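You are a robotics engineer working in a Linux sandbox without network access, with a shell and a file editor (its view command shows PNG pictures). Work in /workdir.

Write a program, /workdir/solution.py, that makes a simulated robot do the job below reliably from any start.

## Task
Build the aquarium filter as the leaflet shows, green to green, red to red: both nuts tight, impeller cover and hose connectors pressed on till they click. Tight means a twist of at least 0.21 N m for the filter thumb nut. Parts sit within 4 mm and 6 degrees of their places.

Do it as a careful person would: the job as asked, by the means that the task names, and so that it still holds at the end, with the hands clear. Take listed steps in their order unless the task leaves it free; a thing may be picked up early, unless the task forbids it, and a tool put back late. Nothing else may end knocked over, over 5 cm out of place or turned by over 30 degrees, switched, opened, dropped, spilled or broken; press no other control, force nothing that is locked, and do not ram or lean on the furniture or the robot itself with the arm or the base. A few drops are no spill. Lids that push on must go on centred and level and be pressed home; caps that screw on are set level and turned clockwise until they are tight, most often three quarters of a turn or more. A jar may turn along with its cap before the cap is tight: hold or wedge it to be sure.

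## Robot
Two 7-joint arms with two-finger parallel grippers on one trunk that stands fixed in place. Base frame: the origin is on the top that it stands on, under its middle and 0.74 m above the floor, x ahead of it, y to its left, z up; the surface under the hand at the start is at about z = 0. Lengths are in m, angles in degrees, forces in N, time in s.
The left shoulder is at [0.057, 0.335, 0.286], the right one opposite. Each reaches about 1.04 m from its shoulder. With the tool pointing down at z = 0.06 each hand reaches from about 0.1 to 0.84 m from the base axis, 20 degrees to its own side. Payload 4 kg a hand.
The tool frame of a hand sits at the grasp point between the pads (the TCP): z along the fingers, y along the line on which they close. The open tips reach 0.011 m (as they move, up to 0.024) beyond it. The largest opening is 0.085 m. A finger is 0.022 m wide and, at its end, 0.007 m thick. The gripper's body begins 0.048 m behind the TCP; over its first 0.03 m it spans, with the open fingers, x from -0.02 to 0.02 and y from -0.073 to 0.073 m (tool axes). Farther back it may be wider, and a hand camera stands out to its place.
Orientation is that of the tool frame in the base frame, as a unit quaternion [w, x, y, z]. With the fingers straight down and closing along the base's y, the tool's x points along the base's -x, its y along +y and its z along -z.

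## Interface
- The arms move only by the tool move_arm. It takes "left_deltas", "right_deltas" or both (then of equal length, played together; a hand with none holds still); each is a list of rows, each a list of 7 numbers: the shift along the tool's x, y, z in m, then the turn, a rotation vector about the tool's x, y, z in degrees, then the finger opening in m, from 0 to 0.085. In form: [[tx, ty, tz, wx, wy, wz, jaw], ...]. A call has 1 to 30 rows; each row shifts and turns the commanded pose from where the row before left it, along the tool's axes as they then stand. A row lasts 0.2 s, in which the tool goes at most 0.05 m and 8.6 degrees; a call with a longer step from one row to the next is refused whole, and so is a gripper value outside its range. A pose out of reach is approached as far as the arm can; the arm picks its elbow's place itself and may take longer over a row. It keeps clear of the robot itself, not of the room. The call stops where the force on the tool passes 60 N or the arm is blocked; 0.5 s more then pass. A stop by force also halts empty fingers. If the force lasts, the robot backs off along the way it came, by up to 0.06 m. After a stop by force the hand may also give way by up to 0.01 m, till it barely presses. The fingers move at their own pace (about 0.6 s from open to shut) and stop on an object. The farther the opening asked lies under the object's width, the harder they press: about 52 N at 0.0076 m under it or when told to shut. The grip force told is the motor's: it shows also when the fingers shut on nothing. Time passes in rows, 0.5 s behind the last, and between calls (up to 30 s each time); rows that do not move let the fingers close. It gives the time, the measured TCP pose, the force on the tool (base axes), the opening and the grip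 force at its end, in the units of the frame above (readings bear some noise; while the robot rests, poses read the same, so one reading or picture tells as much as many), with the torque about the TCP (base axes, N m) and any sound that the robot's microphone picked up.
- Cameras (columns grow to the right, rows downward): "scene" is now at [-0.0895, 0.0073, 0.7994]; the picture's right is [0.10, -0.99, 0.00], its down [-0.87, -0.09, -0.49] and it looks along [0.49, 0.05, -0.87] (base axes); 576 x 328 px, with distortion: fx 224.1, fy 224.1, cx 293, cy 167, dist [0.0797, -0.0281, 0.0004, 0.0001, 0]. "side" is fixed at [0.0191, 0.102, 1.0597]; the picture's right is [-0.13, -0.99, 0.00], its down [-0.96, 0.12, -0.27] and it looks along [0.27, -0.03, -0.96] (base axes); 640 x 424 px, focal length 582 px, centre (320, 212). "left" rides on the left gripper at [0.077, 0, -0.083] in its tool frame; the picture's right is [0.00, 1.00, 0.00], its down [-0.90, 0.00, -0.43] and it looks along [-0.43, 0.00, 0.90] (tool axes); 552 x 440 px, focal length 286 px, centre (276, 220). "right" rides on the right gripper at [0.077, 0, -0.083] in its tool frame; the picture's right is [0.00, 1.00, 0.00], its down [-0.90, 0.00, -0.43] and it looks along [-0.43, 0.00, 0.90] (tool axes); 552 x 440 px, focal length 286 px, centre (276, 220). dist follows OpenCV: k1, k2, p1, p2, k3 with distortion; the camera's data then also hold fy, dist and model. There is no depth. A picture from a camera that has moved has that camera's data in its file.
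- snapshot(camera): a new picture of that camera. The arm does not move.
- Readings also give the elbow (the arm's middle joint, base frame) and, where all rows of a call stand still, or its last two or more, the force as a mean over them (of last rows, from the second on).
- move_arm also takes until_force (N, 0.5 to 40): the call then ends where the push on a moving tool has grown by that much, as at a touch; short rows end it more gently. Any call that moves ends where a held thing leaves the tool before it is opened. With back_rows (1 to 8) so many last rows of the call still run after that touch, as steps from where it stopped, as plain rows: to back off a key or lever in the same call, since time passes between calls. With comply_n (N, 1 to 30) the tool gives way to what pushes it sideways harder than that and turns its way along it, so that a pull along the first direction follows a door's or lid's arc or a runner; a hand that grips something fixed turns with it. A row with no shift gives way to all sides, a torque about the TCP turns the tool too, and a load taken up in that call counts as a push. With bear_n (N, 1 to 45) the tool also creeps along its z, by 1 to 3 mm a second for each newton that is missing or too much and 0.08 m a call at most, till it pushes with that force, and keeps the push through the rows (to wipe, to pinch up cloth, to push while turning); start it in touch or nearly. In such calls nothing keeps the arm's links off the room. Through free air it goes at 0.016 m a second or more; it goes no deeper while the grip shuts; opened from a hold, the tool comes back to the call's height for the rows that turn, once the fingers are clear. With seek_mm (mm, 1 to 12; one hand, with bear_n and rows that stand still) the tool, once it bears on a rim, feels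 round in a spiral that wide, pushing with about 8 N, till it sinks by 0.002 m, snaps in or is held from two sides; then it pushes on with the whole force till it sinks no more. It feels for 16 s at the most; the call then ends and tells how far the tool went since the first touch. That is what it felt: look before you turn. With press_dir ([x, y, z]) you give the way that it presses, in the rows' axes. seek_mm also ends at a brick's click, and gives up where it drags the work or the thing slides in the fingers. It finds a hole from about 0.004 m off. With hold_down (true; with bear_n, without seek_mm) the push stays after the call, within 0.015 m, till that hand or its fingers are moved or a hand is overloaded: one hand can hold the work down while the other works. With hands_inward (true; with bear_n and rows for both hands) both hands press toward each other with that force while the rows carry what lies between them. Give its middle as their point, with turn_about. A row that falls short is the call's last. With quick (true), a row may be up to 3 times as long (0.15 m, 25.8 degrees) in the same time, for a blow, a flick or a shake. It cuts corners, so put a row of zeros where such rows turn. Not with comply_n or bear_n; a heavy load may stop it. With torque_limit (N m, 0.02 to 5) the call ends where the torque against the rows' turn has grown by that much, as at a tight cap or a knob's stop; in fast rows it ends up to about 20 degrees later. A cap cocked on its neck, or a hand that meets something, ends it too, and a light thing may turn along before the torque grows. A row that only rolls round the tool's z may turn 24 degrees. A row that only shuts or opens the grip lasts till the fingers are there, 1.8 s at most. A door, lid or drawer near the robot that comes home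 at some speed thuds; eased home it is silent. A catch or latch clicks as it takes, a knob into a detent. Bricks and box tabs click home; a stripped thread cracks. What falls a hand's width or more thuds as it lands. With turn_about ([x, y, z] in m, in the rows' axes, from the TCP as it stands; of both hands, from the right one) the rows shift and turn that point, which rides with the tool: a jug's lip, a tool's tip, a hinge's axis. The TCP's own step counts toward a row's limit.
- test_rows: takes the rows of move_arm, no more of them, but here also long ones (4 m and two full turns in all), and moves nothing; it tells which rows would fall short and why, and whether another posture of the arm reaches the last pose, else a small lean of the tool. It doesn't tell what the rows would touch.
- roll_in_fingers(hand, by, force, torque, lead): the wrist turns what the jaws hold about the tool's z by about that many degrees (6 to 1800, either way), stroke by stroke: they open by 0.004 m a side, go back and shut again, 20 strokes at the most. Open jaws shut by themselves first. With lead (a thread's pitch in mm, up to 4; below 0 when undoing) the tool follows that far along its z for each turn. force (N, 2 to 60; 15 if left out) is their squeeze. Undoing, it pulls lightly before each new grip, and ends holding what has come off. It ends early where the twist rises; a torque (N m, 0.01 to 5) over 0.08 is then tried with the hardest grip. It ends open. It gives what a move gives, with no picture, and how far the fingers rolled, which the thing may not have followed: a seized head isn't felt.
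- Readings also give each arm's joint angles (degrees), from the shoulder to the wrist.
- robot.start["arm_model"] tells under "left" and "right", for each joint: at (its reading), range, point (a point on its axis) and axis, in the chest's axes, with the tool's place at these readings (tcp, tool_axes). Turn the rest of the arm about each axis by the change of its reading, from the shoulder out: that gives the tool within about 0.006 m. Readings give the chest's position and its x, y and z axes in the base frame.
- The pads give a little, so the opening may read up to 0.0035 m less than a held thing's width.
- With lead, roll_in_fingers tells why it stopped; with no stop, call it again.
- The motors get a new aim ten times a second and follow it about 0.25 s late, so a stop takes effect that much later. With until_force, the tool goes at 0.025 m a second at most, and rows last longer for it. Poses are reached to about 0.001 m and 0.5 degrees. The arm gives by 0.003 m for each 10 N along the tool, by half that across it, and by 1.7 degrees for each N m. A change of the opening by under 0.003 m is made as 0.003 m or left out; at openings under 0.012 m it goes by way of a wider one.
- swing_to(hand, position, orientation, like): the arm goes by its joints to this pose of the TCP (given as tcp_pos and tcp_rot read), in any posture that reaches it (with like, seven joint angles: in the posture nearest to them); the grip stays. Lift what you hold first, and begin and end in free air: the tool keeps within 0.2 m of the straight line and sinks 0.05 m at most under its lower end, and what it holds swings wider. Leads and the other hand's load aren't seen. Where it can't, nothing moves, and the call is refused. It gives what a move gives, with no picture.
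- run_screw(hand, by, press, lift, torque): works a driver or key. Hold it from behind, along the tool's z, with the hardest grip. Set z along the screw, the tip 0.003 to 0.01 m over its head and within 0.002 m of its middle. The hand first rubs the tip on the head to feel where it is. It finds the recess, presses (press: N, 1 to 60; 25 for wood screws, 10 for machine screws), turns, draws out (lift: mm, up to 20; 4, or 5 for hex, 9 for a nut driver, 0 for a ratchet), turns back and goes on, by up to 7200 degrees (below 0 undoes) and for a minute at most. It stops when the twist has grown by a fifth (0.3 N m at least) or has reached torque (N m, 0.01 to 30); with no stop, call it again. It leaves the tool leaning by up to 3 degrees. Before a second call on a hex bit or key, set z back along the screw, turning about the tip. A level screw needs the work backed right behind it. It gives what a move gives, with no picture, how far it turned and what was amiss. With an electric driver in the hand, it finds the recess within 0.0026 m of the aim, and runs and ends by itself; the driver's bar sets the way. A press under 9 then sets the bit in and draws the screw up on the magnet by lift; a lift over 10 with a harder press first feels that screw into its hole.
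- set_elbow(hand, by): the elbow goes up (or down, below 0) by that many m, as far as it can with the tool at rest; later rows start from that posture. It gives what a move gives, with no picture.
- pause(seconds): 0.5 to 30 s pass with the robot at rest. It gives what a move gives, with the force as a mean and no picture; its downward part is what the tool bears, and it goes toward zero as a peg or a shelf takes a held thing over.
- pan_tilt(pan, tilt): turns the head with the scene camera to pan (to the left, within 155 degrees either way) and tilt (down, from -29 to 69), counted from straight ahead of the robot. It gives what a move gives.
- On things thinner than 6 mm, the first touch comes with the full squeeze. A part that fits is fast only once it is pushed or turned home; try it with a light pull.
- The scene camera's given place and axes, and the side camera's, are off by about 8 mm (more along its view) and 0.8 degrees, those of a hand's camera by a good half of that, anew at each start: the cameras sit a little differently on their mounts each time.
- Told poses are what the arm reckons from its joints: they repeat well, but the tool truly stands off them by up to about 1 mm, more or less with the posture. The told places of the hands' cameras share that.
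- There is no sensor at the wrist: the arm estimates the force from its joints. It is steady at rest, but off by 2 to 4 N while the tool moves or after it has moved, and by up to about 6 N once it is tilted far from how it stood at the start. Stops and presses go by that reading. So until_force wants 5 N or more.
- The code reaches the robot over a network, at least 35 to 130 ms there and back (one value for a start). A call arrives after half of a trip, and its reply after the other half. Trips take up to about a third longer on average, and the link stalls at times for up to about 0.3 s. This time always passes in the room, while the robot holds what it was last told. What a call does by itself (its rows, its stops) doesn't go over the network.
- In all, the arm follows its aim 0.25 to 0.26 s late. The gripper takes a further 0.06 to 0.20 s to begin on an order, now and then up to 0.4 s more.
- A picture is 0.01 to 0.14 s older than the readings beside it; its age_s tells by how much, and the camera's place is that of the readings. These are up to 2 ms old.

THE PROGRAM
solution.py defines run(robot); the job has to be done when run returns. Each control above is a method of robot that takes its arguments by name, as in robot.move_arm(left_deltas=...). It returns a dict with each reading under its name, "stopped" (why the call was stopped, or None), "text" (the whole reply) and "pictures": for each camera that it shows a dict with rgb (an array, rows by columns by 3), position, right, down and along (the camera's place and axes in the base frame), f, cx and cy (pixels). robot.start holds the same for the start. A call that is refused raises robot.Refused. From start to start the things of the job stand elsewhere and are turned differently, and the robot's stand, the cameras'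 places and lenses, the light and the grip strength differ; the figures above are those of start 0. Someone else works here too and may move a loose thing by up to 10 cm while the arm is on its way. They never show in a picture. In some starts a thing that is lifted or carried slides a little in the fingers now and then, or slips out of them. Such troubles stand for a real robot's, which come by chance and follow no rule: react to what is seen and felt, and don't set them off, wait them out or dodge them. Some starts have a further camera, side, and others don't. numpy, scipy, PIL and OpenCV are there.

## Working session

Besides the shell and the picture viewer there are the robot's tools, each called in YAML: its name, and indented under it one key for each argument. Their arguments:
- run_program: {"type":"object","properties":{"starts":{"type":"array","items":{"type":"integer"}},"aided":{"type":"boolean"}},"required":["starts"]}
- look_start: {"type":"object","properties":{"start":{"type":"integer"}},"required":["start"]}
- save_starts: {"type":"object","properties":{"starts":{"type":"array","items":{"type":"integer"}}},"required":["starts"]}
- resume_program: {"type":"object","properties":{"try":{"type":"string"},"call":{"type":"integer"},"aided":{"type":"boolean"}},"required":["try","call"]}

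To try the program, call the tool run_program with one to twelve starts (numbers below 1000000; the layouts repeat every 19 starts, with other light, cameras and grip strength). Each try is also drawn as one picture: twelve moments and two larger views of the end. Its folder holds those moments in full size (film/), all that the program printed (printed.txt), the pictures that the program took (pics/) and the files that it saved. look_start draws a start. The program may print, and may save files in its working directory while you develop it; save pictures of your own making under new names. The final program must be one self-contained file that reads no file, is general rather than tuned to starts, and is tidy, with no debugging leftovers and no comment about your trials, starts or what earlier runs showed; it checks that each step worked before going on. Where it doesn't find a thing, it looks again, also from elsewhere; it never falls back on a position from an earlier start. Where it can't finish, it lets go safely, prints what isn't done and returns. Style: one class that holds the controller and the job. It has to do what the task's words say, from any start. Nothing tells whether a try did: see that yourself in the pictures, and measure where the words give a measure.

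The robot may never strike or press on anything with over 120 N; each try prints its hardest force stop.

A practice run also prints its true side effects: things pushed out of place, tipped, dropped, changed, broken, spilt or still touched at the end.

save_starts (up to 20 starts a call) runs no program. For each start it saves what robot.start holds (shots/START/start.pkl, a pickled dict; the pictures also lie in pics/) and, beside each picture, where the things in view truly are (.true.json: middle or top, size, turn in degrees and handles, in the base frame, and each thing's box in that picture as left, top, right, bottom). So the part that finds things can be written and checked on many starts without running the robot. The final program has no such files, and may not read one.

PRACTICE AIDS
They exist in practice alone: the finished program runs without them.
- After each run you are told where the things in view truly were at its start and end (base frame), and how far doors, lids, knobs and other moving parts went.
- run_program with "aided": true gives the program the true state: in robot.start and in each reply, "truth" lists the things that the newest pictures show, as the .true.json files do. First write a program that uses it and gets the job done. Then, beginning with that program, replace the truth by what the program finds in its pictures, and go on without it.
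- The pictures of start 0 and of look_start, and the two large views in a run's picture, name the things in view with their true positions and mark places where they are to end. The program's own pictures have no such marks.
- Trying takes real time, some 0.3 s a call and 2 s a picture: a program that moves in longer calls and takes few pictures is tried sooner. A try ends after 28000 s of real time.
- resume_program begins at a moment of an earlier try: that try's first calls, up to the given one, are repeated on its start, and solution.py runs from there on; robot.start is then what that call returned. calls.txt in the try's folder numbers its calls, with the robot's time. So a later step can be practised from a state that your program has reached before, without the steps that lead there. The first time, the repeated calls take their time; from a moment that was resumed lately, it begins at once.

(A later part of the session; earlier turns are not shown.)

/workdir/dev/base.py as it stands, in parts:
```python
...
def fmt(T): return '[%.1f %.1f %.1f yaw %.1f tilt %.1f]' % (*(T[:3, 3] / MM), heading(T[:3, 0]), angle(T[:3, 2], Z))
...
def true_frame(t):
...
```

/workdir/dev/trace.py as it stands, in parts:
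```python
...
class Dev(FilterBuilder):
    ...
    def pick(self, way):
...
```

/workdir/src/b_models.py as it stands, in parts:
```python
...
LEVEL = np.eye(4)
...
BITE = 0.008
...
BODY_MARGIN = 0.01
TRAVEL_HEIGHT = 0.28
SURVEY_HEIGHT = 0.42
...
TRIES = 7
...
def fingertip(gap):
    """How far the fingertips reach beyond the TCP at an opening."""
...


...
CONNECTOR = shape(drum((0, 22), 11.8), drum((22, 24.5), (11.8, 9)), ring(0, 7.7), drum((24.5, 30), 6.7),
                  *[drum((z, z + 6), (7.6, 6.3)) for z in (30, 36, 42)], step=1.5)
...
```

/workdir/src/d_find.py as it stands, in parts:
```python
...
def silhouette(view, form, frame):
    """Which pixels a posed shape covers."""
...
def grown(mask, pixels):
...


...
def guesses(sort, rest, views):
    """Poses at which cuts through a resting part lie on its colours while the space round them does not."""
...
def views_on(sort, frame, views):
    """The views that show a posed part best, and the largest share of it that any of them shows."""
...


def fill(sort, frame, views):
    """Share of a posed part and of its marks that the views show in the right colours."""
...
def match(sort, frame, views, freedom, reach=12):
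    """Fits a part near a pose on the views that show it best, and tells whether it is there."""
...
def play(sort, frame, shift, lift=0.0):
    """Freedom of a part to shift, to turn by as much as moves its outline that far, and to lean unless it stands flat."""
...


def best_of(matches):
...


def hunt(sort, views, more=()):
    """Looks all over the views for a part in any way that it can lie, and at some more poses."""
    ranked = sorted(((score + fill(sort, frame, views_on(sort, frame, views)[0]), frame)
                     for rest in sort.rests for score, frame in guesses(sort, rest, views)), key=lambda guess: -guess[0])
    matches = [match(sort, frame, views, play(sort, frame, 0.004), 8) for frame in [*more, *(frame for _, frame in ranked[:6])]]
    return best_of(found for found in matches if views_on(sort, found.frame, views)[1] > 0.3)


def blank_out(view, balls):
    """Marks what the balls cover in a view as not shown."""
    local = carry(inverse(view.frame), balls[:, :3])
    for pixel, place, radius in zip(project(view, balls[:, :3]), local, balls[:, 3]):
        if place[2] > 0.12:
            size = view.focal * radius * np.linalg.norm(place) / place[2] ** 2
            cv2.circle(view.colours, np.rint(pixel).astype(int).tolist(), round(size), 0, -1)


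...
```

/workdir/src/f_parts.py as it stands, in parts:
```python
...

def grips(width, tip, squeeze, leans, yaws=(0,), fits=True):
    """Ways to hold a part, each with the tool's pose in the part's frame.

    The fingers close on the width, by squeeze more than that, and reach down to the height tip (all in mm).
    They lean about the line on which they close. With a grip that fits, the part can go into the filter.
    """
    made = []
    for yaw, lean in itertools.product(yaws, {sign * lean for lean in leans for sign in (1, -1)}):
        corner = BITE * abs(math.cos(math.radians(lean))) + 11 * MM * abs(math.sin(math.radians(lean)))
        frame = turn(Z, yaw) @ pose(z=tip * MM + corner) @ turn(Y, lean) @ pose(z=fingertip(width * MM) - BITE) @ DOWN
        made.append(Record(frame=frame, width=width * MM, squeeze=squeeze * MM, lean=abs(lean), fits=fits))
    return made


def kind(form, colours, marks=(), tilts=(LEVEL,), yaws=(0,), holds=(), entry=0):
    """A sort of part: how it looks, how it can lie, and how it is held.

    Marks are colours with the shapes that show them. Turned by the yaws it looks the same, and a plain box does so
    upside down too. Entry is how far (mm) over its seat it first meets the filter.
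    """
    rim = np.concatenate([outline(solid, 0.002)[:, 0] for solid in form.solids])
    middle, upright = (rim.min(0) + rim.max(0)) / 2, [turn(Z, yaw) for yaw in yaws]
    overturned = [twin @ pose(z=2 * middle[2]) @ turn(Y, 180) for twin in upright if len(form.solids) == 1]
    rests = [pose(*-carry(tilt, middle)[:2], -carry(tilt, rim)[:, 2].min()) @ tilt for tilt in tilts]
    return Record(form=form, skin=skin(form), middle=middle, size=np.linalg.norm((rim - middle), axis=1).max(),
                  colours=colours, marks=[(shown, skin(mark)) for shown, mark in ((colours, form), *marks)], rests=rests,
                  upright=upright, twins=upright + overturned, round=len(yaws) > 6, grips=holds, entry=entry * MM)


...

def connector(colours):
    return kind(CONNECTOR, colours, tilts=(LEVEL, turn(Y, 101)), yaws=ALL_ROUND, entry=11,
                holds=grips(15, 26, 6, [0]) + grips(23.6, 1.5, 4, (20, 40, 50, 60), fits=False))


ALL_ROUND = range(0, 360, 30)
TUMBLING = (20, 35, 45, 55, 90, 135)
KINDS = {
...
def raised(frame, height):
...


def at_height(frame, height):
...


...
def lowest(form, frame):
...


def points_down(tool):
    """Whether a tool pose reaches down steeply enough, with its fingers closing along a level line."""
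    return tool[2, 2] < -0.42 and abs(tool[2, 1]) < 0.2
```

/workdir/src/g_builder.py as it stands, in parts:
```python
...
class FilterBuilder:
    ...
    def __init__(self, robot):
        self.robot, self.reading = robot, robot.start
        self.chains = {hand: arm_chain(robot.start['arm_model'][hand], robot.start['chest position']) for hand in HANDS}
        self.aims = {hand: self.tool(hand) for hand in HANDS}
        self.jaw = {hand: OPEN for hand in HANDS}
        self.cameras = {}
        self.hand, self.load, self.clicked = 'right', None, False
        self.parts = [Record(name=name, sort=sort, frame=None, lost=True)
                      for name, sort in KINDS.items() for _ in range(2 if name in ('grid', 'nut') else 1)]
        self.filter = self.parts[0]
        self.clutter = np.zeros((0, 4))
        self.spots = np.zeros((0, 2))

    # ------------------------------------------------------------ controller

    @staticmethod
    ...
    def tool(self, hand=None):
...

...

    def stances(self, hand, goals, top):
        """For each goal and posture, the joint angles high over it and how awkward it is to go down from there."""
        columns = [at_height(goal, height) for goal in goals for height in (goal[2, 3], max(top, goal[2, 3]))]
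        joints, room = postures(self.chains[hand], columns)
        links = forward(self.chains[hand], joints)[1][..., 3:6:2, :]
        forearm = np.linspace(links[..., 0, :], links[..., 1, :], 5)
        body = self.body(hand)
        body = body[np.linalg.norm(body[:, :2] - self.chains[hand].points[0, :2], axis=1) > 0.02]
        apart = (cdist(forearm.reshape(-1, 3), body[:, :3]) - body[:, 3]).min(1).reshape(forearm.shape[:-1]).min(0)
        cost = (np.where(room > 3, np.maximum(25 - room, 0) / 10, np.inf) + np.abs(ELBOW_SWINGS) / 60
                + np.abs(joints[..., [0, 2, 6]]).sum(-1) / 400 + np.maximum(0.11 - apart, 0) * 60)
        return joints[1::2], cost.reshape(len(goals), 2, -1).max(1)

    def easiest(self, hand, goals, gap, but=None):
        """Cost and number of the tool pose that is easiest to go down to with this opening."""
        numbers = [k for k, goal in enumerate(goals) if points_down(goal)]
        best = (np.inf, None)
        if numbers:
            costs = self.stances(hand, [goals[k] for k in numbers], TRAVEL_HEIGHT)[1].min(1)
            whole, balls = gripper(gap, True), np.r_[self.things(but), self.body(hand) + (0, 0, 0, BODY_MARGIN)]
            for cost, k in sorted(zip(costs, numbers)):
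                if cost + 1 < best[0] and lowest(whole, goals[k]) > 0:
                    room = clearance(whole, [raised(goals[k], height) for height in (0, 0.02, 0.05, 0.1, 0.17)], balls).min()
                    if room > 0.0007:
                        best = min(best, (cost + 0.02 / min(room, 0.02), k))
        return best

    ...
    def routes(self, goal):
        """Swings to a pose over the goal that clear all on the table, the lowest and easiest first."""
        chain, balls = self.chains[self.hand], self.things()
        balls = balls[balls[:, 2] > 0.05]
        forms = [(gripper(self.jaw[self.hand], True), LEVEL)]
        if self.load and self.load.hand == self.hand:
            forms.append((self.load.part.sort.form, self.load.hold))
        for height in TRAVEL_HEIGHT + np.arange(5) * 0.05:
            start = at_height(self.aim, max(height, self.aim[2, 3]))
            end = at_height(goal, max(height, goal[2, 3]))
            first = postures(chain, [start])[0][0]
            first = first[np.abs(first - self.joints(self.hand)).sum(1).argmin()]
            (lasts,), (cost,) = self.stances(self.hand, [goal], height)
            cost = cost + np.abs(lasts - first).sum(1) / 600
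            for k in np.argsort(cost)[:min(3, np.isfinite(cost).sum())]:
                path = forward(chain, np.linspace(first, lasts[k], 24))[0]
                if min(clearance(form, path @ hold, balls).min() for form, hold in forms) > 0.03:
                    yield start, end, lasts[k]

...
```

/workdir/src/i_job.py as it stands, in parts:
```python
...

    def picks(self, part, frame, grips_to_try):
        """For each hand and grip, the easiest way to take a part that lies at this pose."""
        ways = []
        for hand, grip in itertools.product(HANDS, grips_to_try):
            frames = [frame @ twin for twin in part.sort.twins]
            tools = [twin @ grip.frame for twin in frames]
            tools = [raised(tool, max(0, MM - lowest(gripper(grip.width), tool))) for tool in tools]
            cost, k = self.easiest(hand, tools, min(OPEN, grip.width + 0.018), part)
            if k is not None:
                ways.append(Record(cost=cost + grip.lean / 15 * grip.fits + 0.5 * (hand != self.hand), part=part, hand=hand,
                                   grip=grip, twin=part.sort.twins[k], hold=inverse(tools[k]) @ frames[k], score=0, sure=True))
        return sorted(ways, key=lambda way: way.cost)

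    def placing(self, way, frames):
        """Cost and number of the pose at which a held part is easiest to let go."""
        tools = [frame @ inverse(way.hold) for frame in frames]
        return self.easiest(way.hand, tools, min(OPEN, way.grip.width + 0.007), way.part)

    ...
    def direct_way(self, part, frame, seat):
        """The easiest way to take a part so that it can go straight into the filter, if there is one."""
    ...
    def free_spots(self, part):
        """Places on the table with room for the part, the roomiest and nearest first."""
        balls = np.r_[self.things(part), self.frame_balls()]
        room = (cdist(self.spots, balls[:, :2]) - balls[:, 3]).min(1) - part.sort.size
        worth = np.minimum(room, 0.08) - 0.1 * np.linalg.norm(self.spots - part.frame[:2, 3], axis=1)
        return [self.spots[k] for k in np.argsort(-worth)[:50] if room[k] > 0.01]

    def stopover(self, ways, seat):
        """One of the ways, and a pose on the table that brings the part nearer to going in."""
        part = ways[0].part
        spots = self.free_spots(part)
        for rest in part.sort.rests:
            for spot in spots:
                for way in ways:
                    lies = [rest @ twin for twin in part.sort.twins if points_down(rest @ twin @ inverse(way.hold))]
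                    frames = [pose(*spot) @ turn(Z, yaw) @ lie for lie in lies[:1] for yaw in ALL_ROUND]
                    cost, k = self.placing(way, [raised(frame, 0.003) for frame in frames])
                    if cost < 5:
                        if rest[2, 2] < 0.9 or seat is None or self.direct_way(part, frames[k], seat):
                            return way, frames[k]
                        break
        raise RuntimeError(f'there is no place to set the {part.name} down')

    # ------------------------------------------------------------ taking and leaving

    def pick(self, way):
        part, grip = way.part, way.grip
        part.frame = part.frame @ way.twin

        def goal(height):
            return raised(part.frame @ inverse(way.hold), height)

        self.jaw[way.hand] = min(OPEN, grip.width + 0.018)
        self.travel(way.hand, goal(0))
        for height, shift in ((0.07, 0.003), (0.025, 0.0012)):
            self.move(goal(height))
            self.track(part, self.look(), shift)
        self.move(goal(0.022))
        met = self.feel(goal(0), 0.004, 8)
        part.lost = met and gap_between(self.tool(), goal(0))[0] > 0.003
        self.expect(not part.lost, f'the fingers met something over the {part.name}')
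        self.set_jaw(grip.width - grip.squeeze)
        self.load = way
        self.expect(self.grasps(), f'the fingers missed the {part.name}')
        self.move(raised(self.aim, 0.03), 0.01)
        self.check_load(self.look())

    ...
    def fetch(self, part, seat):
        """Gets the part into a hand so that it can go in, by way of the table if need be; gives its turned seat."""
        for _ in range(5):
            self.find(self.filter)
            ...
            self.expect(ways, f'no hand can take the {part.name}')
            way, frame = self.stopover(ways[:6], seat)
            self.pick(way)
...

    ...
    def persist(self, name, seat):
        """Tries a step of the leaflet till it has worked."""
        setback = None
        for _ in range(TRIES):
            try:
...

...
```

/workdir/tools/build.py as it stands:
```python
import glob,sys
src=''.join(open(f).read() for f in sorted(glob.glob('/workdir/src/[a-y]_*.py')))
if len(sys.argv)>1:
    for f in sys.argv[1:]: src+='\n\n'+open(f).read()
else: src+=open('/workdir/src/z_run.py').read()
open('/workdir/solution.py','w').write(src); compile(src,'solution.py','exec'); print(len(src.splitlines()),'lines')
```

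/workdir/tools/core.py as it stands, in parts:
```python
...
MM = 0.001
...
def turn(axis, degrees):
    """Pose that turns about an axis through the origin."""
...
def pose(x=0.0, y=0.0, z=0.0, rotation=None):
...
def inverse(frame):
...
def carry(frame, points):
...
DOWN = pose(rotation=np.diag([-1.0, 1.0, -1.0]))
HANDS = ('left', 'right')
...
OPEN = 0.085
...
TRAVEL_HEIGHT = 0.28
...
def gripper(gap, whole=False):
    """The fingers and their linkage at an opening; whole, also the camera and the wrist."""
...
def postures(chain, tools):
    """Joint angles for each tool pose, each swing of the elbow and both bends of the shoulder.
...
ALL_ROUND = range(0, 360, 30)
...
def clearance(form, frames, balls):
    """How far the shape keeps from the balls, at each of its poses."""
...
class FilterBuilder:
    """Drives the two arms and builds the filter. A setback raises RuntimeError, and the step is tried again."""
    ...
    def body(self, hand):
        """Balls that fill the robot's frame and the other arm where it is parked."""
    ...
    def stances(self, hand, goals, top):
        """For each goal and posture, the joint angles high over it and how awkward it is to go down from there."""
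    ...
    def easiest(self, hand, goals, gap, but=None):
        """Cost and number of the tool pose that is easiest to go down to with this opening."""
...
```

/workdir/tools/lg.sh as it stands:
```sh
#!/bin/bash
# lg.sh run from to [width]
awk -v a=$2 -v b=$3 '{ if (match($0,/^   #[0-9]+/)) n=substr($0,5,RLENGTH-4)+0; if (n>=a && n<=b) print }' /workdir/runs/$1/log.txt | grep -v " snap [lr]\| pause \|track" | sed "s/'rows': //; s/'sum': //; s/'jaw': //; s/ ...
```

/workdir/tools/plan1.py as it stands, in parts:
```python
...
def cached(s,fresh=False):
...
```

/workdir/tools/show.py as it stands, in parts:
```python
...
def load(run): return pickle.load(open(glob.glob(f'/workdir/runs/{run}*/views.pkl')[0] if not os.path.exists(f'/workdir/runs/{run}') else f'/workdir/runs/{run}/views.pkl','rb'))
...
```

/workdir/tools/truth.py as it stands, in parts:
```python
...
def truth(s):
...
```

View /workdir/view/a.png

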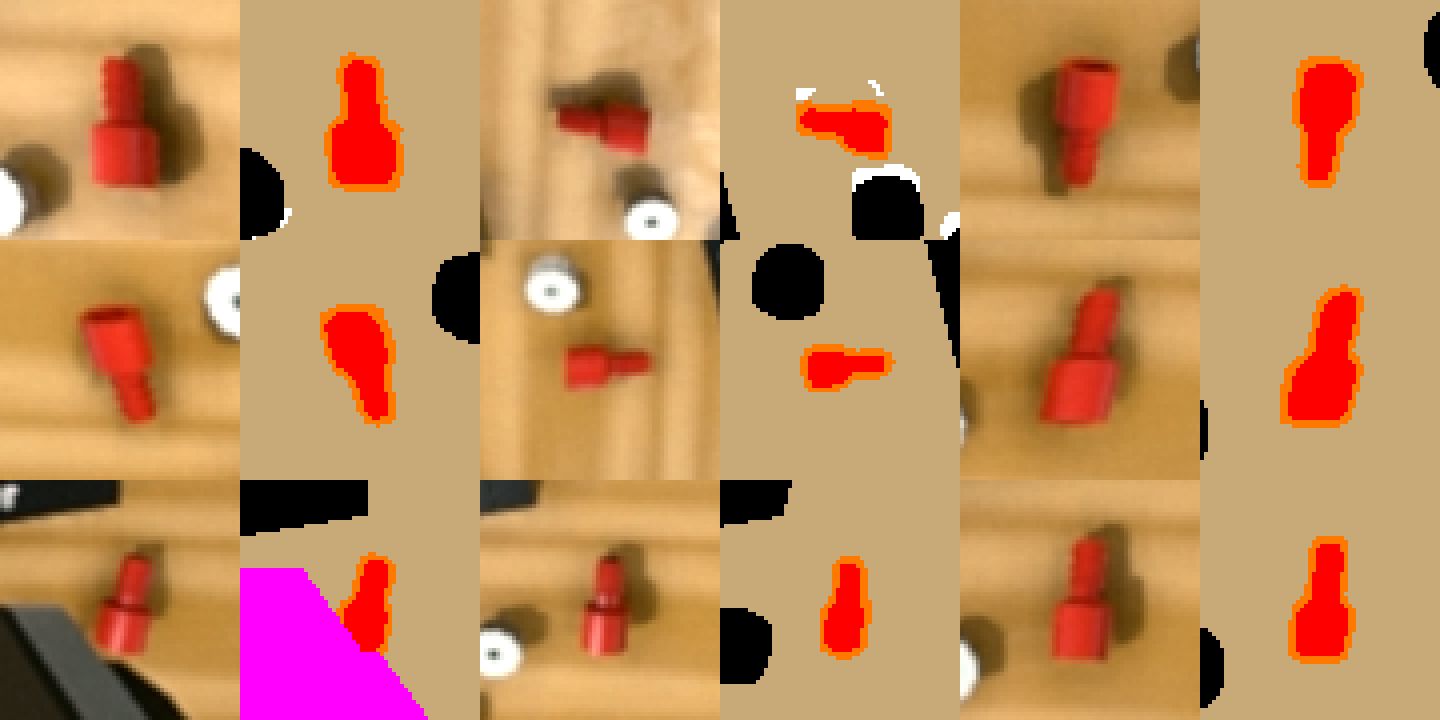

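```bash
cd /workdir; export OMP_NUM_THREADS=1; cat > tools/ed.py <<'E'
def sub(f,a,b,n=1):
    f='/workdir/'+f; s=open(f).read(); assert s.count(a)>=1,(f,a); open(f,'w').write(s.replace(a,b) if n==0 else s.replace(a,b,n))
def between(f,a,b,new):
    f='/workdir/'+f; s=open(f).read(); i=s.index(a); j=s.index(b,i+1) if b else len(s); open(f,'w').write(s[:i]+new+s[j:])
E
PYTHONPATH=tools python3 - <<'E'
from ed import *
between('src/d_find.py','def hunt(','def blank_out','''def stands_out(sort, frame, views):
    """Whether the views show a good deal of a posed part, with mostly other colours round it."""
    views, share = views_on(sort, frame, views)
    masks = [silhouette(view, sort.form, frame) for view in views]
    around = np.concatenate([view.colours[grown(mask, 6) & ~grown(mask, 2)] for view, mask in zip(views, masks)])
    return share > 0.3 and ((around & sort.colours) > 0).sum() < 0.6 * (around > 0).sum()


def hunt(sort, views, more=()):
    """Looks all over the views for a part in any way that it can lie, and at some more poses."""
    ranked = sorted(((2 * score + fill(sort, frame, views_on(sort, frame, views)[0]), frame)
                     for rest in sort.rests for score, frame in guesses(sort, rest, views)), key=lambda guess: -guess[0])
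    frames = [*more, *(frame for _, frame in ranked[:10])]
    matches = [match(sort, frame, views, play(sort, frame, 0.004), 8) for frame in frames]
    return best_of(found for found in matches if found.there and stands_out(sort, found.frame, views))


''')
sub('src/f_parts.py',"(20, 40, 50, 60), fits=False","(20, 40, 50, 60, 80, 100, 120), fits=False")
sub('src/f_parts.py',"TUMBLING = (20, 35, 45, 55, 90, 135)","TUMBLING = (20, 35, 45, 55, 75, 90, 105, 120, 135)")
between('src/i_job.py','    def picks(','    def placing','''    def picks(self, part, frame, grips_to_try):
        """For each hand and grip, the easiest way to take a part that lies at this pose."""
        ways, frames = [], [frame @ twin for twin in part.sort.twins]
        for hand, grip in itertools.product(HANDS, grips_to_try):
            tools = [twin @ grip.frame for twin in frames]
            tools = [raised(tool, max(0, MM - lowest(gripper(grip.width), tool))) for tool in tools]
            for gap, squeezed in ((min(OPEN, grip.width + 0.018), 0), (min(OPEN, grip.width + 0.008), 4)):
                cost, k = self.easiest(hand, tools, gap, part)
                if k is not None:
                    cost += squeezed + grip.lean / 15 * grip.fits + 0.5 * (hand != self.hand)
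                    ways.append(Record(cost=cost, part=part, hand=hand, grip=grip, gap=gap, twin=part.sort.twins[k],
                                       hold=inverse(tools[k]) @ frames[k], score=0, sure=True))
                    break
        return sorted(ways, key=lambda way: way.cost)

''')
sub('src/i_job.py',"self.jaw[way.hand] = min(OPEN, grip.width + 0.018)","self.jaw[way.hand] = way.gap")
E
cd tools; export FRESH=1; (python3 plan1.py 19 20 21 22 23 > /tmp/a.txt 2>&1 &  python3 plan1.py 24 25 26 27 28 > /tmp/b.txt 2>&1; wait); cat /tmp/a.txt /tmp/b.txt
```

```text
19 impel r0 1.3+6.8|cover l0 1.7+2.2|grid l0 3.7+2.3|grid ***NOPICK|carbo l0 1.1+2.1|blue  l0 2.4+2.5|black l0 1.2+3.1|lid l0 1.4+1.2|nut l0 2.1+2.2|nut l0 1.2+3.1|red c (r60 2.1 t0) l0 2.7+1.3|green (l80 1.4 t101) (l60 1.3 t0) l0 1.3+1.5
20 impel r0 2.2+6.8|cover l0 1.7+2.2|grid r15 2.8+2.3|grid r30 3.3+2.5|carbo r0 1.3+2.1|blue  r0 1.8+2.1|black l15 2.6+2.3|lid l0 1.2+1.3|nut l0 2.5+2.2|nut r0 2.2+2.3|red c (l100 1.9 t101) (r60 2.5 t0) l0 1.7+1.3|green (l100 1.8 t101) (l100 1.2 t101) (l100 1.2 t101)
21 impel r0 2.5+8.0|cover (r35 1.3 t0) r0 3.5+3.3|grid r15 4.5+2.3|grid r15 4.6+2.3|carbo r15 2.5+2.2|blue  (l45 2.3 t0) r15 2.3+2.2 5s|black r0 1.2+2.2|lid r0 1.6+1.4|nut r0 1.2+3.9|nut r0 1.3+2.3|red c (r100 1.1 t101) (r100 1.1 t101) (r100 1.1 t101)|green (r120 3.3 t101) (r120 2.6 t101) (r120 2.1 t101)
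22 impel l0 1.9+6.7|cover l0 1.2+2.1|grid r15 2.8+2.4|grid r15 3.1+2.4|carbo l0 1.9+2.6|blue  r0 1.7+2.3|black r15 3.1+2.3|lid l0 1.9+1.9|nut l0 1.4+2.2|nut r0 2.3+2.2|red c (r80 1.2 t101) (r60 2.3 t0) r0 3.3+1.3|green (r60 1.7 t0) l0 2.0+2.4
23 impel (r120 9.3 t76) (r105 1.4 t76) (r105 1.4 t76) 4s|cover (l20 2.0 t0) l0 2.0+2.2 4s|grid r0 1.8+3.1|grid ***NOPICK|carbo l0 1.8+2.1|blue  l0 1.7+2.1|black l0 1.2+2.1|lid r0 1.6+1.8|nut r0 2.9+3.9|nut (r35 1.6 t0) r0 3.7+2.2|red c (r60 6.8 t0) r0 3.6+2.3|green (r80 1.1 t101) (r60 2.9 t0) r0 2.1+1.3
24 impel r0 1.6+8.4|cover l0 1.9+2.2|grid r0 1.7+2.9|grid r0 1.2+2.3|carbo l0 1.7+2.1|blue  l0 3.5+2.2|black l0 1.2+3.1|lid l0 1.4+1.4|nut l0 4.1+2.3|nut (r35 1.9 t0) l0 1.3+3.5|red c (r120 3.5 t101) (r120 2.9 t101) (r120 2.9 t101)|green ***NOPICK
25 impel r0 1.3+7.2|cover (l20 3.8 t0) l0 2.0+2.2 5s|grid r15 2.7+2.8|grid ***NOPICK|carbo l15 3.6+2.2|blue  l0 1.1+2.2|black l0 1.2+2.2|lid l0 1.5+1.3|nut l0 1.2+2.2|nut r0 4.0+2.2|red c (l60 2.2 t0) l0 2.0+1.3|green (r120 1.5 t101) (l80 1.4 t101) (l80 1.2 t101)
26 impel r0 1.3+7.6|cover l0 2.2+2.2|grid r0 2.0+2.2|grid r15 2.5+2.2|carbo r0 3.8+2.4|blue  r0 1.2+2.1|black l0 1.8+2.1|lid l0 1.3+1.5|nut r0 2.0+3.2|nut l0 2.0+2.3|red c ***NOPICK|green (r60 2.4 t0) l0 2.7+1.3
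27 impel l0 1.7+8.1|cover (r45 10.2 t0) l0 1.7+3.1 5s|grid l0 3.6+2.3|grid l15 3.0+2.3|carbo l0 1.2+2.2|blue  l0 1.4+2.2|black l45 13.0+3.8|lid r0 2.3+3.6|nut (r45 1.6 t90) (r55 1.1 t90) (r55 1.1 t90) 44s|nut (r45 1.7 t0) r0 3.4+2.7 3s|red c (r60 1.9 t0) l0 3.1+1.5|green (r40 2.9 t0) r0 3.9+2.4
28 impel r0 1.2+8.1|cover (r20 1.7 t0) r0 1.2+3.4 3s|grid r15 2.5+2.2|grid ***NOPICK|carbo l0 1.6+2.1|blue  l0 1.6+2.1|black l0 1.2+2.1|lid l0 1.8+1.4|nut r0 3.5+3.3|nut l0 1.8+2.2|red c (l60 1.4 t101) (l60 2.3 t0) l0 1.5+1.3 3s|green (r40 2.7 t0) r0 3.9+1.3
```

```bash
cd /workdir/tools; export OMP_NUM_THREADS=1; python3 - <<'E'
from plan1 import *
from truth import truth
for s in (19,23,25,28):
    b=cached(s); print(s,[fmt(p.frame) for p in b.parts if p.name in('grid',)])
for s in range(19):
    st=pickle.load(open(f'/workdir/shots/{s}/start.pkl','rb')); b=FilterBuilder(Record(start=st))
    t=[t for t in truth(s) if t['name']=='filter case'][0]; F=true_frame(t); out=[]
    for x,z in ((110,120),(71,70),(-58,140),(-110,120)):
        r=[]
        for h in HANDS:
            goals=[F@pose(x*MM,0,z*MM)@turn(Z,y)@DOWN for y in ALL_ROUND]
            c=b.stances(h,goals,TRAVEL_HEIGHT)[1].min(1); B=b.body(h)
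            room=np.array([clearance(gripper(.04,True),[raised(g,k) for k in (0,.05,.1,.17)],B).min() for g in goals])
            ok=np.isfinite(c); k=np.argmax(np.where(ok,room,-1)); r.append('%s%.1f/%d'%(h[0],c[k],room[k]/MM) if ok.any() else '-')
        out.append('%d:(%.0f,%.0f) %s'%(x,*carry(F,[x*MM,0,0])[:2]/MM,' '.join(r)))
    print(s,' | '.join(out))
E
```

```text
19 ['[281.3 356.6 5.0 yaw -102.1 tilt 2.9]', '[575.7 610.4 2.0 yaw 125.8 tilt 86.1]']
23 ['[248.6 187.3 5.0 yaw -55.8 tilt 0.6]', '[578.7 -324.5 2.0 yaw 144.5 tilt 89.0]']
25 ['[242.2 321.0 5.0 yaw -101.5 tilt 0.4]', '[574.2 561.1 2.0 yaw 41.9 tilt 89.5]']
28 ['[208.3 260.6 5.0 yaw -69.4 tilt 3.5]', '[516.1 48.2 2.0 yaw 79.2 tilt 89.4]']
0 110:(311,-39) l0.5/40 r0.2/40 | 71:(310,0) l0.5/40 r0.2/40 | -58:(308,129) l0.8/40 r0.2/40 | -110:(307,181) l1.6/40 r0.2/40
1 110:(293,-45) l0.5/40 r0.2/40 | 71:(292,-6) l0.5/40 r0.2/40 | -58:(290,123) l1.0/40 r0.2/40 | -110:(289,175) l1.8/40 r0.2/40
2 110:(107,-588) - r2.0/40 | 71:(90,-623) - r1.6/40 | -58:(34,-739) - r0.3/40 | -110:(11,-786) - r0.3/40
3 110:(320,13) l0.7/40 r0.4/40 | 71:(285,30) l0.7/40 r0.4/40 | -58:(169,86) l1.8/40 r0.4/40 | -110:(122,109) l2.5/40 r0.4/40
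4 110:(270,-213) l1.0/40 r2.1/40 | 71:(271,-174) l0.8/40 r2.1/40 | -58:(273,-45) l0.5/40 r0.2/40 | -110:(274,7) l0.5/40 r0.2/40
5 110:(207,-139) l1.6/40 r2.1/40 | 71:(202,-100) l1.4/40 r2.0/40 | -58:(184,27) l1.3/40 r0.2/40 | -110:(177,79) l2.3/40 r0.2/40
6 110:(285,-126) l0.5/40 r1.0/40 | 71:(289,-87) l0.5/40 r0.8/40 | -58:(305,41) l0.5/40 r0.2/40 | -110:(311,92) l0.5/40 r0.2/40
7 110:(284,-148) l0.8/40 r1.3/40 | 71:(283,-109) l0.8/40 r1.2/40 | -58:(281,20) l0.5/40 r0.2/40 | -110:(280,72) l0.7/40 r0.2/40
8 110:(143,-260) l3.4/-4 - | 71:(155,-223) l1.7/30 - | -58:(195,-100) l0.5/40 r1.5/40 | -110:(211,-50) l0.5/40 r0.7/40
9 110:(318,-229) l1.5/40 r1.6/40 | 71:(311,-191) l1.2/40 r1.7/40 | -58:(289,-64) l1.0/40 r0.3/40 | -110:(280,-13) l0.8/40 r0.3/40
10 110:(227,-198) l1.0/40 r2.5/40 | 71:(228,-159) l1.0/40 r2.5/40 | -58:(230,-30) l0.8/40 r0.2/40 | -110:(231,22) l0.5/40 r0.2/40
11 110:(220,-156) l1.0/40 r2.1/40 | 71:(222,-117) l0.8/40 r2.0/40 | -58:(229,12) l0.5/40 r0.2/40 | -110:(232,64) l1.1/40 r0.2/40
12 110:(311,63) l0.4/40 r0.5/40 | 71:(275,49) l0.6/40 r0.5/40 | -58:(155,0) l0.4/40 r0.5/40 | -110:(107,-19) l0.4/16 r1.1/16
13 110:(286,-360) - r2.5/40 | 71:(286,-321) - - | -58:(286,-192) l0.9/40 r1.5/40 | -110:(286,-140) l0.8/40 r1.2/40
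14 110:(277,-142) l0.8/40 r1.4/40 | 71:(277,-103) l0.8/40 r1.2/40 | -58:(277,26) l0.5/40 r0.2/40 | -110:(277,78) l0.8/40 r0.2/40
15 110:(238,-131) l0.8/40 r1.7/40 | 71:(242,-93) l0.6/40 r1.4/40 | -58:(255,36) l0.5/40 r0.2/40 | -110:(260,87) l1.1/40 r0.2/40
16 110:(258,-170) l1.9/40 r1.9/40 | 71:(247,-133) l1.7/40 r2.0/40 | -58:(209,-10) l1.3/40 r0.3/40 | -110:(194,40) l1.6/40 r0.3/40
17 110:(352,41) l0.5/40 r0.4/40 | 71:(313,44) l0.5/40 r0.4/40 | -58:(184,53) l1.1/40 r0.4/40 | -110:(132,57) l1.7/40 r0.4/40
18 110:(295,-139) l1.0/40 r1.1/40 | 71:(290,-100) l1.0/40 r1.0/40 | -58:(272,27) l0.8/40 r0.2/40 | -110:(265,79) l1.0/40 r0.2/40
```

```bash
cd /workdir; export OMP_NUM_THREADS=1; PYTHONPATH=tools python3 - <<'E'
from ed import *
between('src/d_find.py','def stands_out(','def blank_out','''def stands_out(sort, frame, views):
    """Whether the views show mostly other colours round a posed part."""
    views = views_on(sort, frame, views)[0]
    masks = [silhouette(view, sort.form, frame) for view in views]
    around = np.concatenate([view.colours[grown(mask, 6) & ~grown(mask, 2)] for view, mask in zip(views, masks)])
    return ((around & sort.colours) > 0).sum() < 0.45 * (around > 0).sum()


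def hunt(sort, views, likely=()):
    """Looks for a part at the likely poses, and then all over the views in any way that it can lie."""
    def shown(frames):
        matches = [match(sort, frame, views, play(sort, frame, 0.004), 8) for frame in frames]
        return [found for found in matches if found.there and views_on(sort, found.frame, views)[1] > 0.15]

    found = best_of(shown(likely))
    if found and found.score > 0.55:
        return found
    ranked = sorted(((2 * score + fill(sort, frame, views_on(sort, frame, views)[0]), frame)
                     for rest in sort.rests for score, frame in guesses(sort, rest, views)), key=lambda guess: -guess[0])
    others = [other for other in shown(frame for _, frame in ranked[:10]) if stands_out(sort, other.frame, views)]
    return best_of(others + [found] if found else others)


''')
between('src/f_parts.py','def grips(','def kind(','''def grips(width, tip, squeeze, leans, yaws=(0,), fits=True, base=LEVEL):
    """Ways to hold a part, each with the tool's pose in the part's frame.

    The fingers close on the width, by squeeze more than that, and reach down to the height tip over the base (all in
    mm). They lean about the line on which they close. With a grip that fits, the part can go into the filter.
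    """
    made = []
    for yaw, lean in itertools.product(yaws, sorted({sign * lean for lean in leans for sign in (1, -1)})):
        corner = BITE * abs(math.cos(math.radians(lean))) + 11 * MM * abs(math.sin(math.radians(lean)))
        pinch = base @ turn(Z, yaw) @ pose(z=tip * MM + corner) @ turn(Y, lean)
        made.append(Record(frame=pinch @ pose(z=fingertip(width * MM) - BITE) @ DOWN, width=width * MM,
                           squeeze=squeeze * MM, lean=abs(lean), fits=fits))
    return made


''')
between('src/f_parts.py','def connector(','ALL_ROUND =','''def connector(colours):
    by_barbs, by_socket = grips(15, 26, 6, [0]), grips(23.6, 1.5, 4, (20, 40, 50, 60, 80, 100, 120), fits=False)
    by_ends = grips(48, -6, 4, [0], (90, 270), False, pose(z=24 * MM) @ turn(Y, 90))
    return kind(CONNECTOR, colours, tilts=(LEVEL, turn(Y, 101)), yaws=ALL_ROUND, holds=by_barbs + by_socket + by_ends, entry=11)


''')
sub('src/f_parts.py','abs(tool[2, 1]) < 0.2','abs(tool[2, 1]) < 0.25')
sub('src/b_models.py','TRAVEL_HEIGHT = 0.28','TRAVEL_HEIGHT = 0.2')
sub('src/g_builder.py','''        self.spots = np.zeros((0, 2))
''','''        self.spots = np.zeros((0, 2))
        self.bodies = {hand: self.body(hand) for hand in HANDS}
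        self.tried = []
''')
sub('src/g_builder.py','''    def stances(self, hand, goals, top):
        """For each goal and posture, the joint angles high over it and how awkward it is to go down from there."""
        columns = [at_height(goal, height) for goal in goals for height in (goal[2, 3], max(top, goal[2, 3]))]
        joints, room = postures(self.chains[hand], columns)
''','''    def stances(self, hand, goals, rise):
        """For each goal and posture, the joint angles so far over it and how awkward it is to go down from there."""
        joints, room = postures(self.chains[hand], [raised(goal, height) for goal in goals for height in (0, rise)])
''')
sub('src/g_builder.py','''        body = self.body(hand)
        body = body[np.linalg.norm(body[:, :2] - self.chains[hand].points[0, :2], axis=1) > 0.02]
''','''        body = self.bodies[hand][np.linalg.norm(self.bodies[hand][:, :2] - self.chains[hand].points[0, :2], axis=1) > 0.02]
''')
sub('src/g_builder.py',"[goals[k] for k in numbers], TRAVEL_HEIGHT)","[goals[k] for k in numbers], 0.16)")
sub('src/g_builder.py',"self.body(hand) + (0, 0, 0, BODY_MARGIN)]","self.bodies[hand] + (0, 0, 0, BODY_MARGIN)]")
sub('src/g_builder.py',"for height in TRAVEL_HEIGHT + np.arange(5) * 0.05:","for height in TRAVEL_HEIGHT + np.arange(8) * 0.04:")
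sub('src/g_builder.py',"self.stances(self.hand, [goal], height)","self.stances(self.hand, [goal], end[2, 3] - goal[2, 3])")
sub('src/i_job.py',"cost += squeezed + grip.lean / 15 * grip.fits + 0.5 * (hand != self.hand)","""cost += squeezed + grip.lean / 15 * grip.fits + 0.5 * (hand != self.hand)
                    cost += sum(way.hand == hand and way.grip is grip for way in self.tried)""")
sub('src/i_job.py',"        part.frame = part.frame @ way.twin\n","        part.frame = part.frame @ way.twin\n        self.tried.append(way)\n")
sub('src/i_job.py',"        setback = None\n        for _ in range(TRIES):","        setback, self.tried = None, []\n        for _ in range(TRIES):")
between('src/i_job.py','    def stopover(','    # ------------------------------------------------------------ taking','''    def stopover(self, ways, seat):
        """One of the ways, and a pose on the table from which the part can go in, or else can be stood up."""
        part = ways[0].part

        def laid(way, rest):
            return [rest @ twin for twin in part.sort.twins if points_down(rest @ twin @ inverse(way.hold))][:1]

        def leads_on(frame):
            if frame[2, 2] > 0.9:
                return self.direct_way(part, frame, seat)
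            return any(way.cost < 4 and laid(way, LEVEL) for way in self.picks(part, frame, part.sort.grips))

        spots = self.free_spots(part)
        for rest in part.sort.rests:
            lies = [(way, lie) for way in ways for lie in laid(way, rest)][:4]
            for spot, (way, lie) in itertools.product(spots, lies):
                frames = [pose(*spot) @ turn(Z, yaw) @ lie for yaw in ALL_ROUND]
                for _ in range(1 if rest[2, 2] > 0.9 else 6):
                    cost, k = self.placing(way, [raised(frame, 0.003) for frame in frames])
                    if cost > 5:
                        break
                    if leads_on(frames[k]):
                        return way, frames[k]
                    del frames[k]
        raise RuntimeError(f'there is no place to set the {part.name} down')

''')
sub('src/i_job.py',"self.stopover(ways[:6], seat)","self.stopover(ways, seat)")
sub('src/i_job.py','''        return [self.spots[k] for k in np.argsort(-worth)[:50] if room[k] > 0.01]
''','''        chosen = []
        for k in np.argsort(-worth):
            if room[k] > 0.01 and all(np.linalg.norm(self.spots[k] - spot) > 0.05 for spot in chosen):
                chosen.append(self.spots[k])
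        return chosen[:25]
''')
sub('src/i_job.py',"(cdist(self.spots, balls[:, :2]) - balls[:, 3]).min(1)","(cdist(self.spots, balls[::3, :2]) - balls[::3, 3]).min(1)")
sub('tools/plan1.py',"ways[:6]","ways")
sub('tools/dbg1.py',"TRAVEL_HEIGHT","0.16")
E
cd tools; export FRESH=1; (python3 plan1.py 19 20 21 22 23 > /tmp/a.txt 2>&1 &  python3 plan1.py 24 25 26 28 27 > /tmp/b.txt 2>&1; wait); cat /tmp/a.txt /tmp/b.txt
```

```text
19 impel r0 1.3+6.8|cover l0 1.7+2.2|grid l0 3.7+2.3|grid r15 2.7+2.3|carbo l0 1.6+2.1|blue  l0 2.4+2.5|black l0 1.2+3.1|lid l0 1.4+1.2|nut l0 1.2+2.2|nut l0 1.2+3.1|red c (r60 2.1 t0) l0 1.8+1.3|green (l120 1.3 t101) (r60 1.6 t0) l0 1.2+1.5 3s
20 impel r0 2.2+6.8|cover l0 1.7+2.2|grid r15 2.8+2.3|grid r30 3.3+2.5|carbo r0 1.3+2.1|blue  r0 1.8+2.1|black l15 2.6+2.3|lid l0 1.2+1.3|nut l0 2.5+2.2|nut r0 2.2+2.3|red c (l100 1.9 t101) (r60 1.7 t0) l0 1.7+1.3|green (l100 1.8 t101) (l60 1.9 t0) l0 1.2+1.6 4s
21 impel r0 2.5+8.0|cover (r45 1.1 t0) r0 3.2+3.3|grid r15 4.5+2.3|grid r15 4.5+2.3|carbo r15 2.5+2.2|blue  (l45 2.3 t0) r15 2.3+2.2 4s|black r0 1.2+2.2|lid r0 1.6+1.4|nut r0 1.2+3.9|nut r0 1.3+2.3|red c (r100 1.1 t101) (r60 8.1 t0) r0 1.2+1.8|green (r120 3.1 t101) (l60 2.5 t0) r0 3.5+1.4 4s
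22 impel l0 1.9+6.7|cover l0 1.2+2.1|grid r15 2.8+2.4|grid r15 3.0+2.4|carbo r0 2.2+2.3|blue  r0 1.2+2.3|black r15 2.5+2.3|lid l0 1.9+1.9|nut l0 1.4+2.2|nut r0 2.3+2.2|red c (r80 1.2 t101) (r60 1.0 t0) l0 3.1+1.3|green (l60 1.3 t0) l0 1.5+2.4
23 impel ***NOPICK|cover (l20 2.0 t0) l0 2.0+2.2 3s|grid r0 1.8+3.1|grid r0 1.3+2.4|carbo l0 1.8+2.1|blue  l0 1.7+2.1|black l0 1.2+2.1|lid l0 1.9+1.5|nut r0 3.2+3.9|nut l0 4.8+2.2|red c (r60 6.4 t0) r0 3.9+2.3|green (r80 1.1 t101) (r60 2.2 t0) r0 2.1+1.3
24 impel r0 1.6+8.4|cover l0 1.9+2.2|grid r0 1.7+2.9|grid r0 1.2+2.3|carbo l0 1.7+2.1|blue  l15 3.5+2.1|black r0 1.9+2.2|lid r0 1.6+1.6|nut l0 4.6+2.3|nut l0 2.6+3.5|red c (l100 2.6 t101) (r40 3.5 t0) l0 1.6+1.3 3s|green ***NOPICK
25 impel r0 1.3+7.2|cover (l20 3.8 t0) l0 2.0+2.2 5s|grid r15 2.7+2.8|grid r0 1.6+2.2|carbo l15 3.6+2.2|blue  l0 1.1+2.2|black l0 1.2+2.2|lid l0 1.5+1.3|nut l0 1.2+2.2|nut r0 4.0+2.2|red c (l60 2.2 t0) l0 2.0+1.3|green (l100 1.5 t101) (r60 1.5 t0) l0 1.3+1.3
26 impel r0 1.3+7.6|cover l0 2.2+2.2|grid r0 2.0+2.2|grid r15 2.5+2.2|carbo r15 3.7+2.2|blue  r0 1.2+2.1|black l0 1.8+2.1|lid l0 1.3+1.5|nut r0 2.0+3.2|nut l0 2.0+2.3|red c (l0 4.5 t101) (l80 1.4 t101) (l80 1.4 t101) 5s|green (r60 2.4 t0) l0 1.8+1.3
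28 impel r0 1.2+8.1|cover (r35 1.5 t0) r0 1.2+3.3 4s|grid r0 1.3+3.0|grid r15 2.5+2.2|carbo l0 1.7+2.1|blue  l0 1.6+2.1|black l0 1.2+2.1|lid l0 1.4+1.4|nut l0 3.3+2.8|nut l0 1.3+2.2|red c (l60 1.4 t101) (l60 2.3 t0) l0 1.5+1.3|green (r40 2.6 t0) r0 3.9+1.3
27 impel l0 1.7+8.1|cover (r35 12.3 t0) l0 1.9+3.1 5s|grid l0 3.6+2.3|grid l15 3.0+2.3|carbo l0 1.2+2.2|blue  l0 1.4+2.2|black l45 12.6+3.8|lid l15 3.3+1.4|nut (l45 1.6 t90) (l55 1.4 t90) (l55 1.4 t90) 71s|nut l0 4.5+2.2|red c (r60 1.6 t0) l0 1.3+1.5|green (r40 3.2 t0) r0 3.9+2.4
```

```bash
cd /workdir; sed -i 's/\\| pause \\|track"/\\| pause "/' tools/lg.sh; cat tools/lg.sh | tail -1 | cut -c1-250; python3 tools/build.py dev/base.py dev/trace.py
```

```text
awk -v a=$2 -v b=$3 '{ if (match($0,/^   #[0-9]+/)) n=substr($0,5,RLENGTH-4)+0; if (n>=a && n<=b) print }' /workdir/runs/$1/log.txt | grep -v " snap [lr]\| pause " | sed "s/'rows': //; s/'sum': //; s/'jaw': //; s/move_arm //; s/'position': //; s/ M \
1495 lines
```

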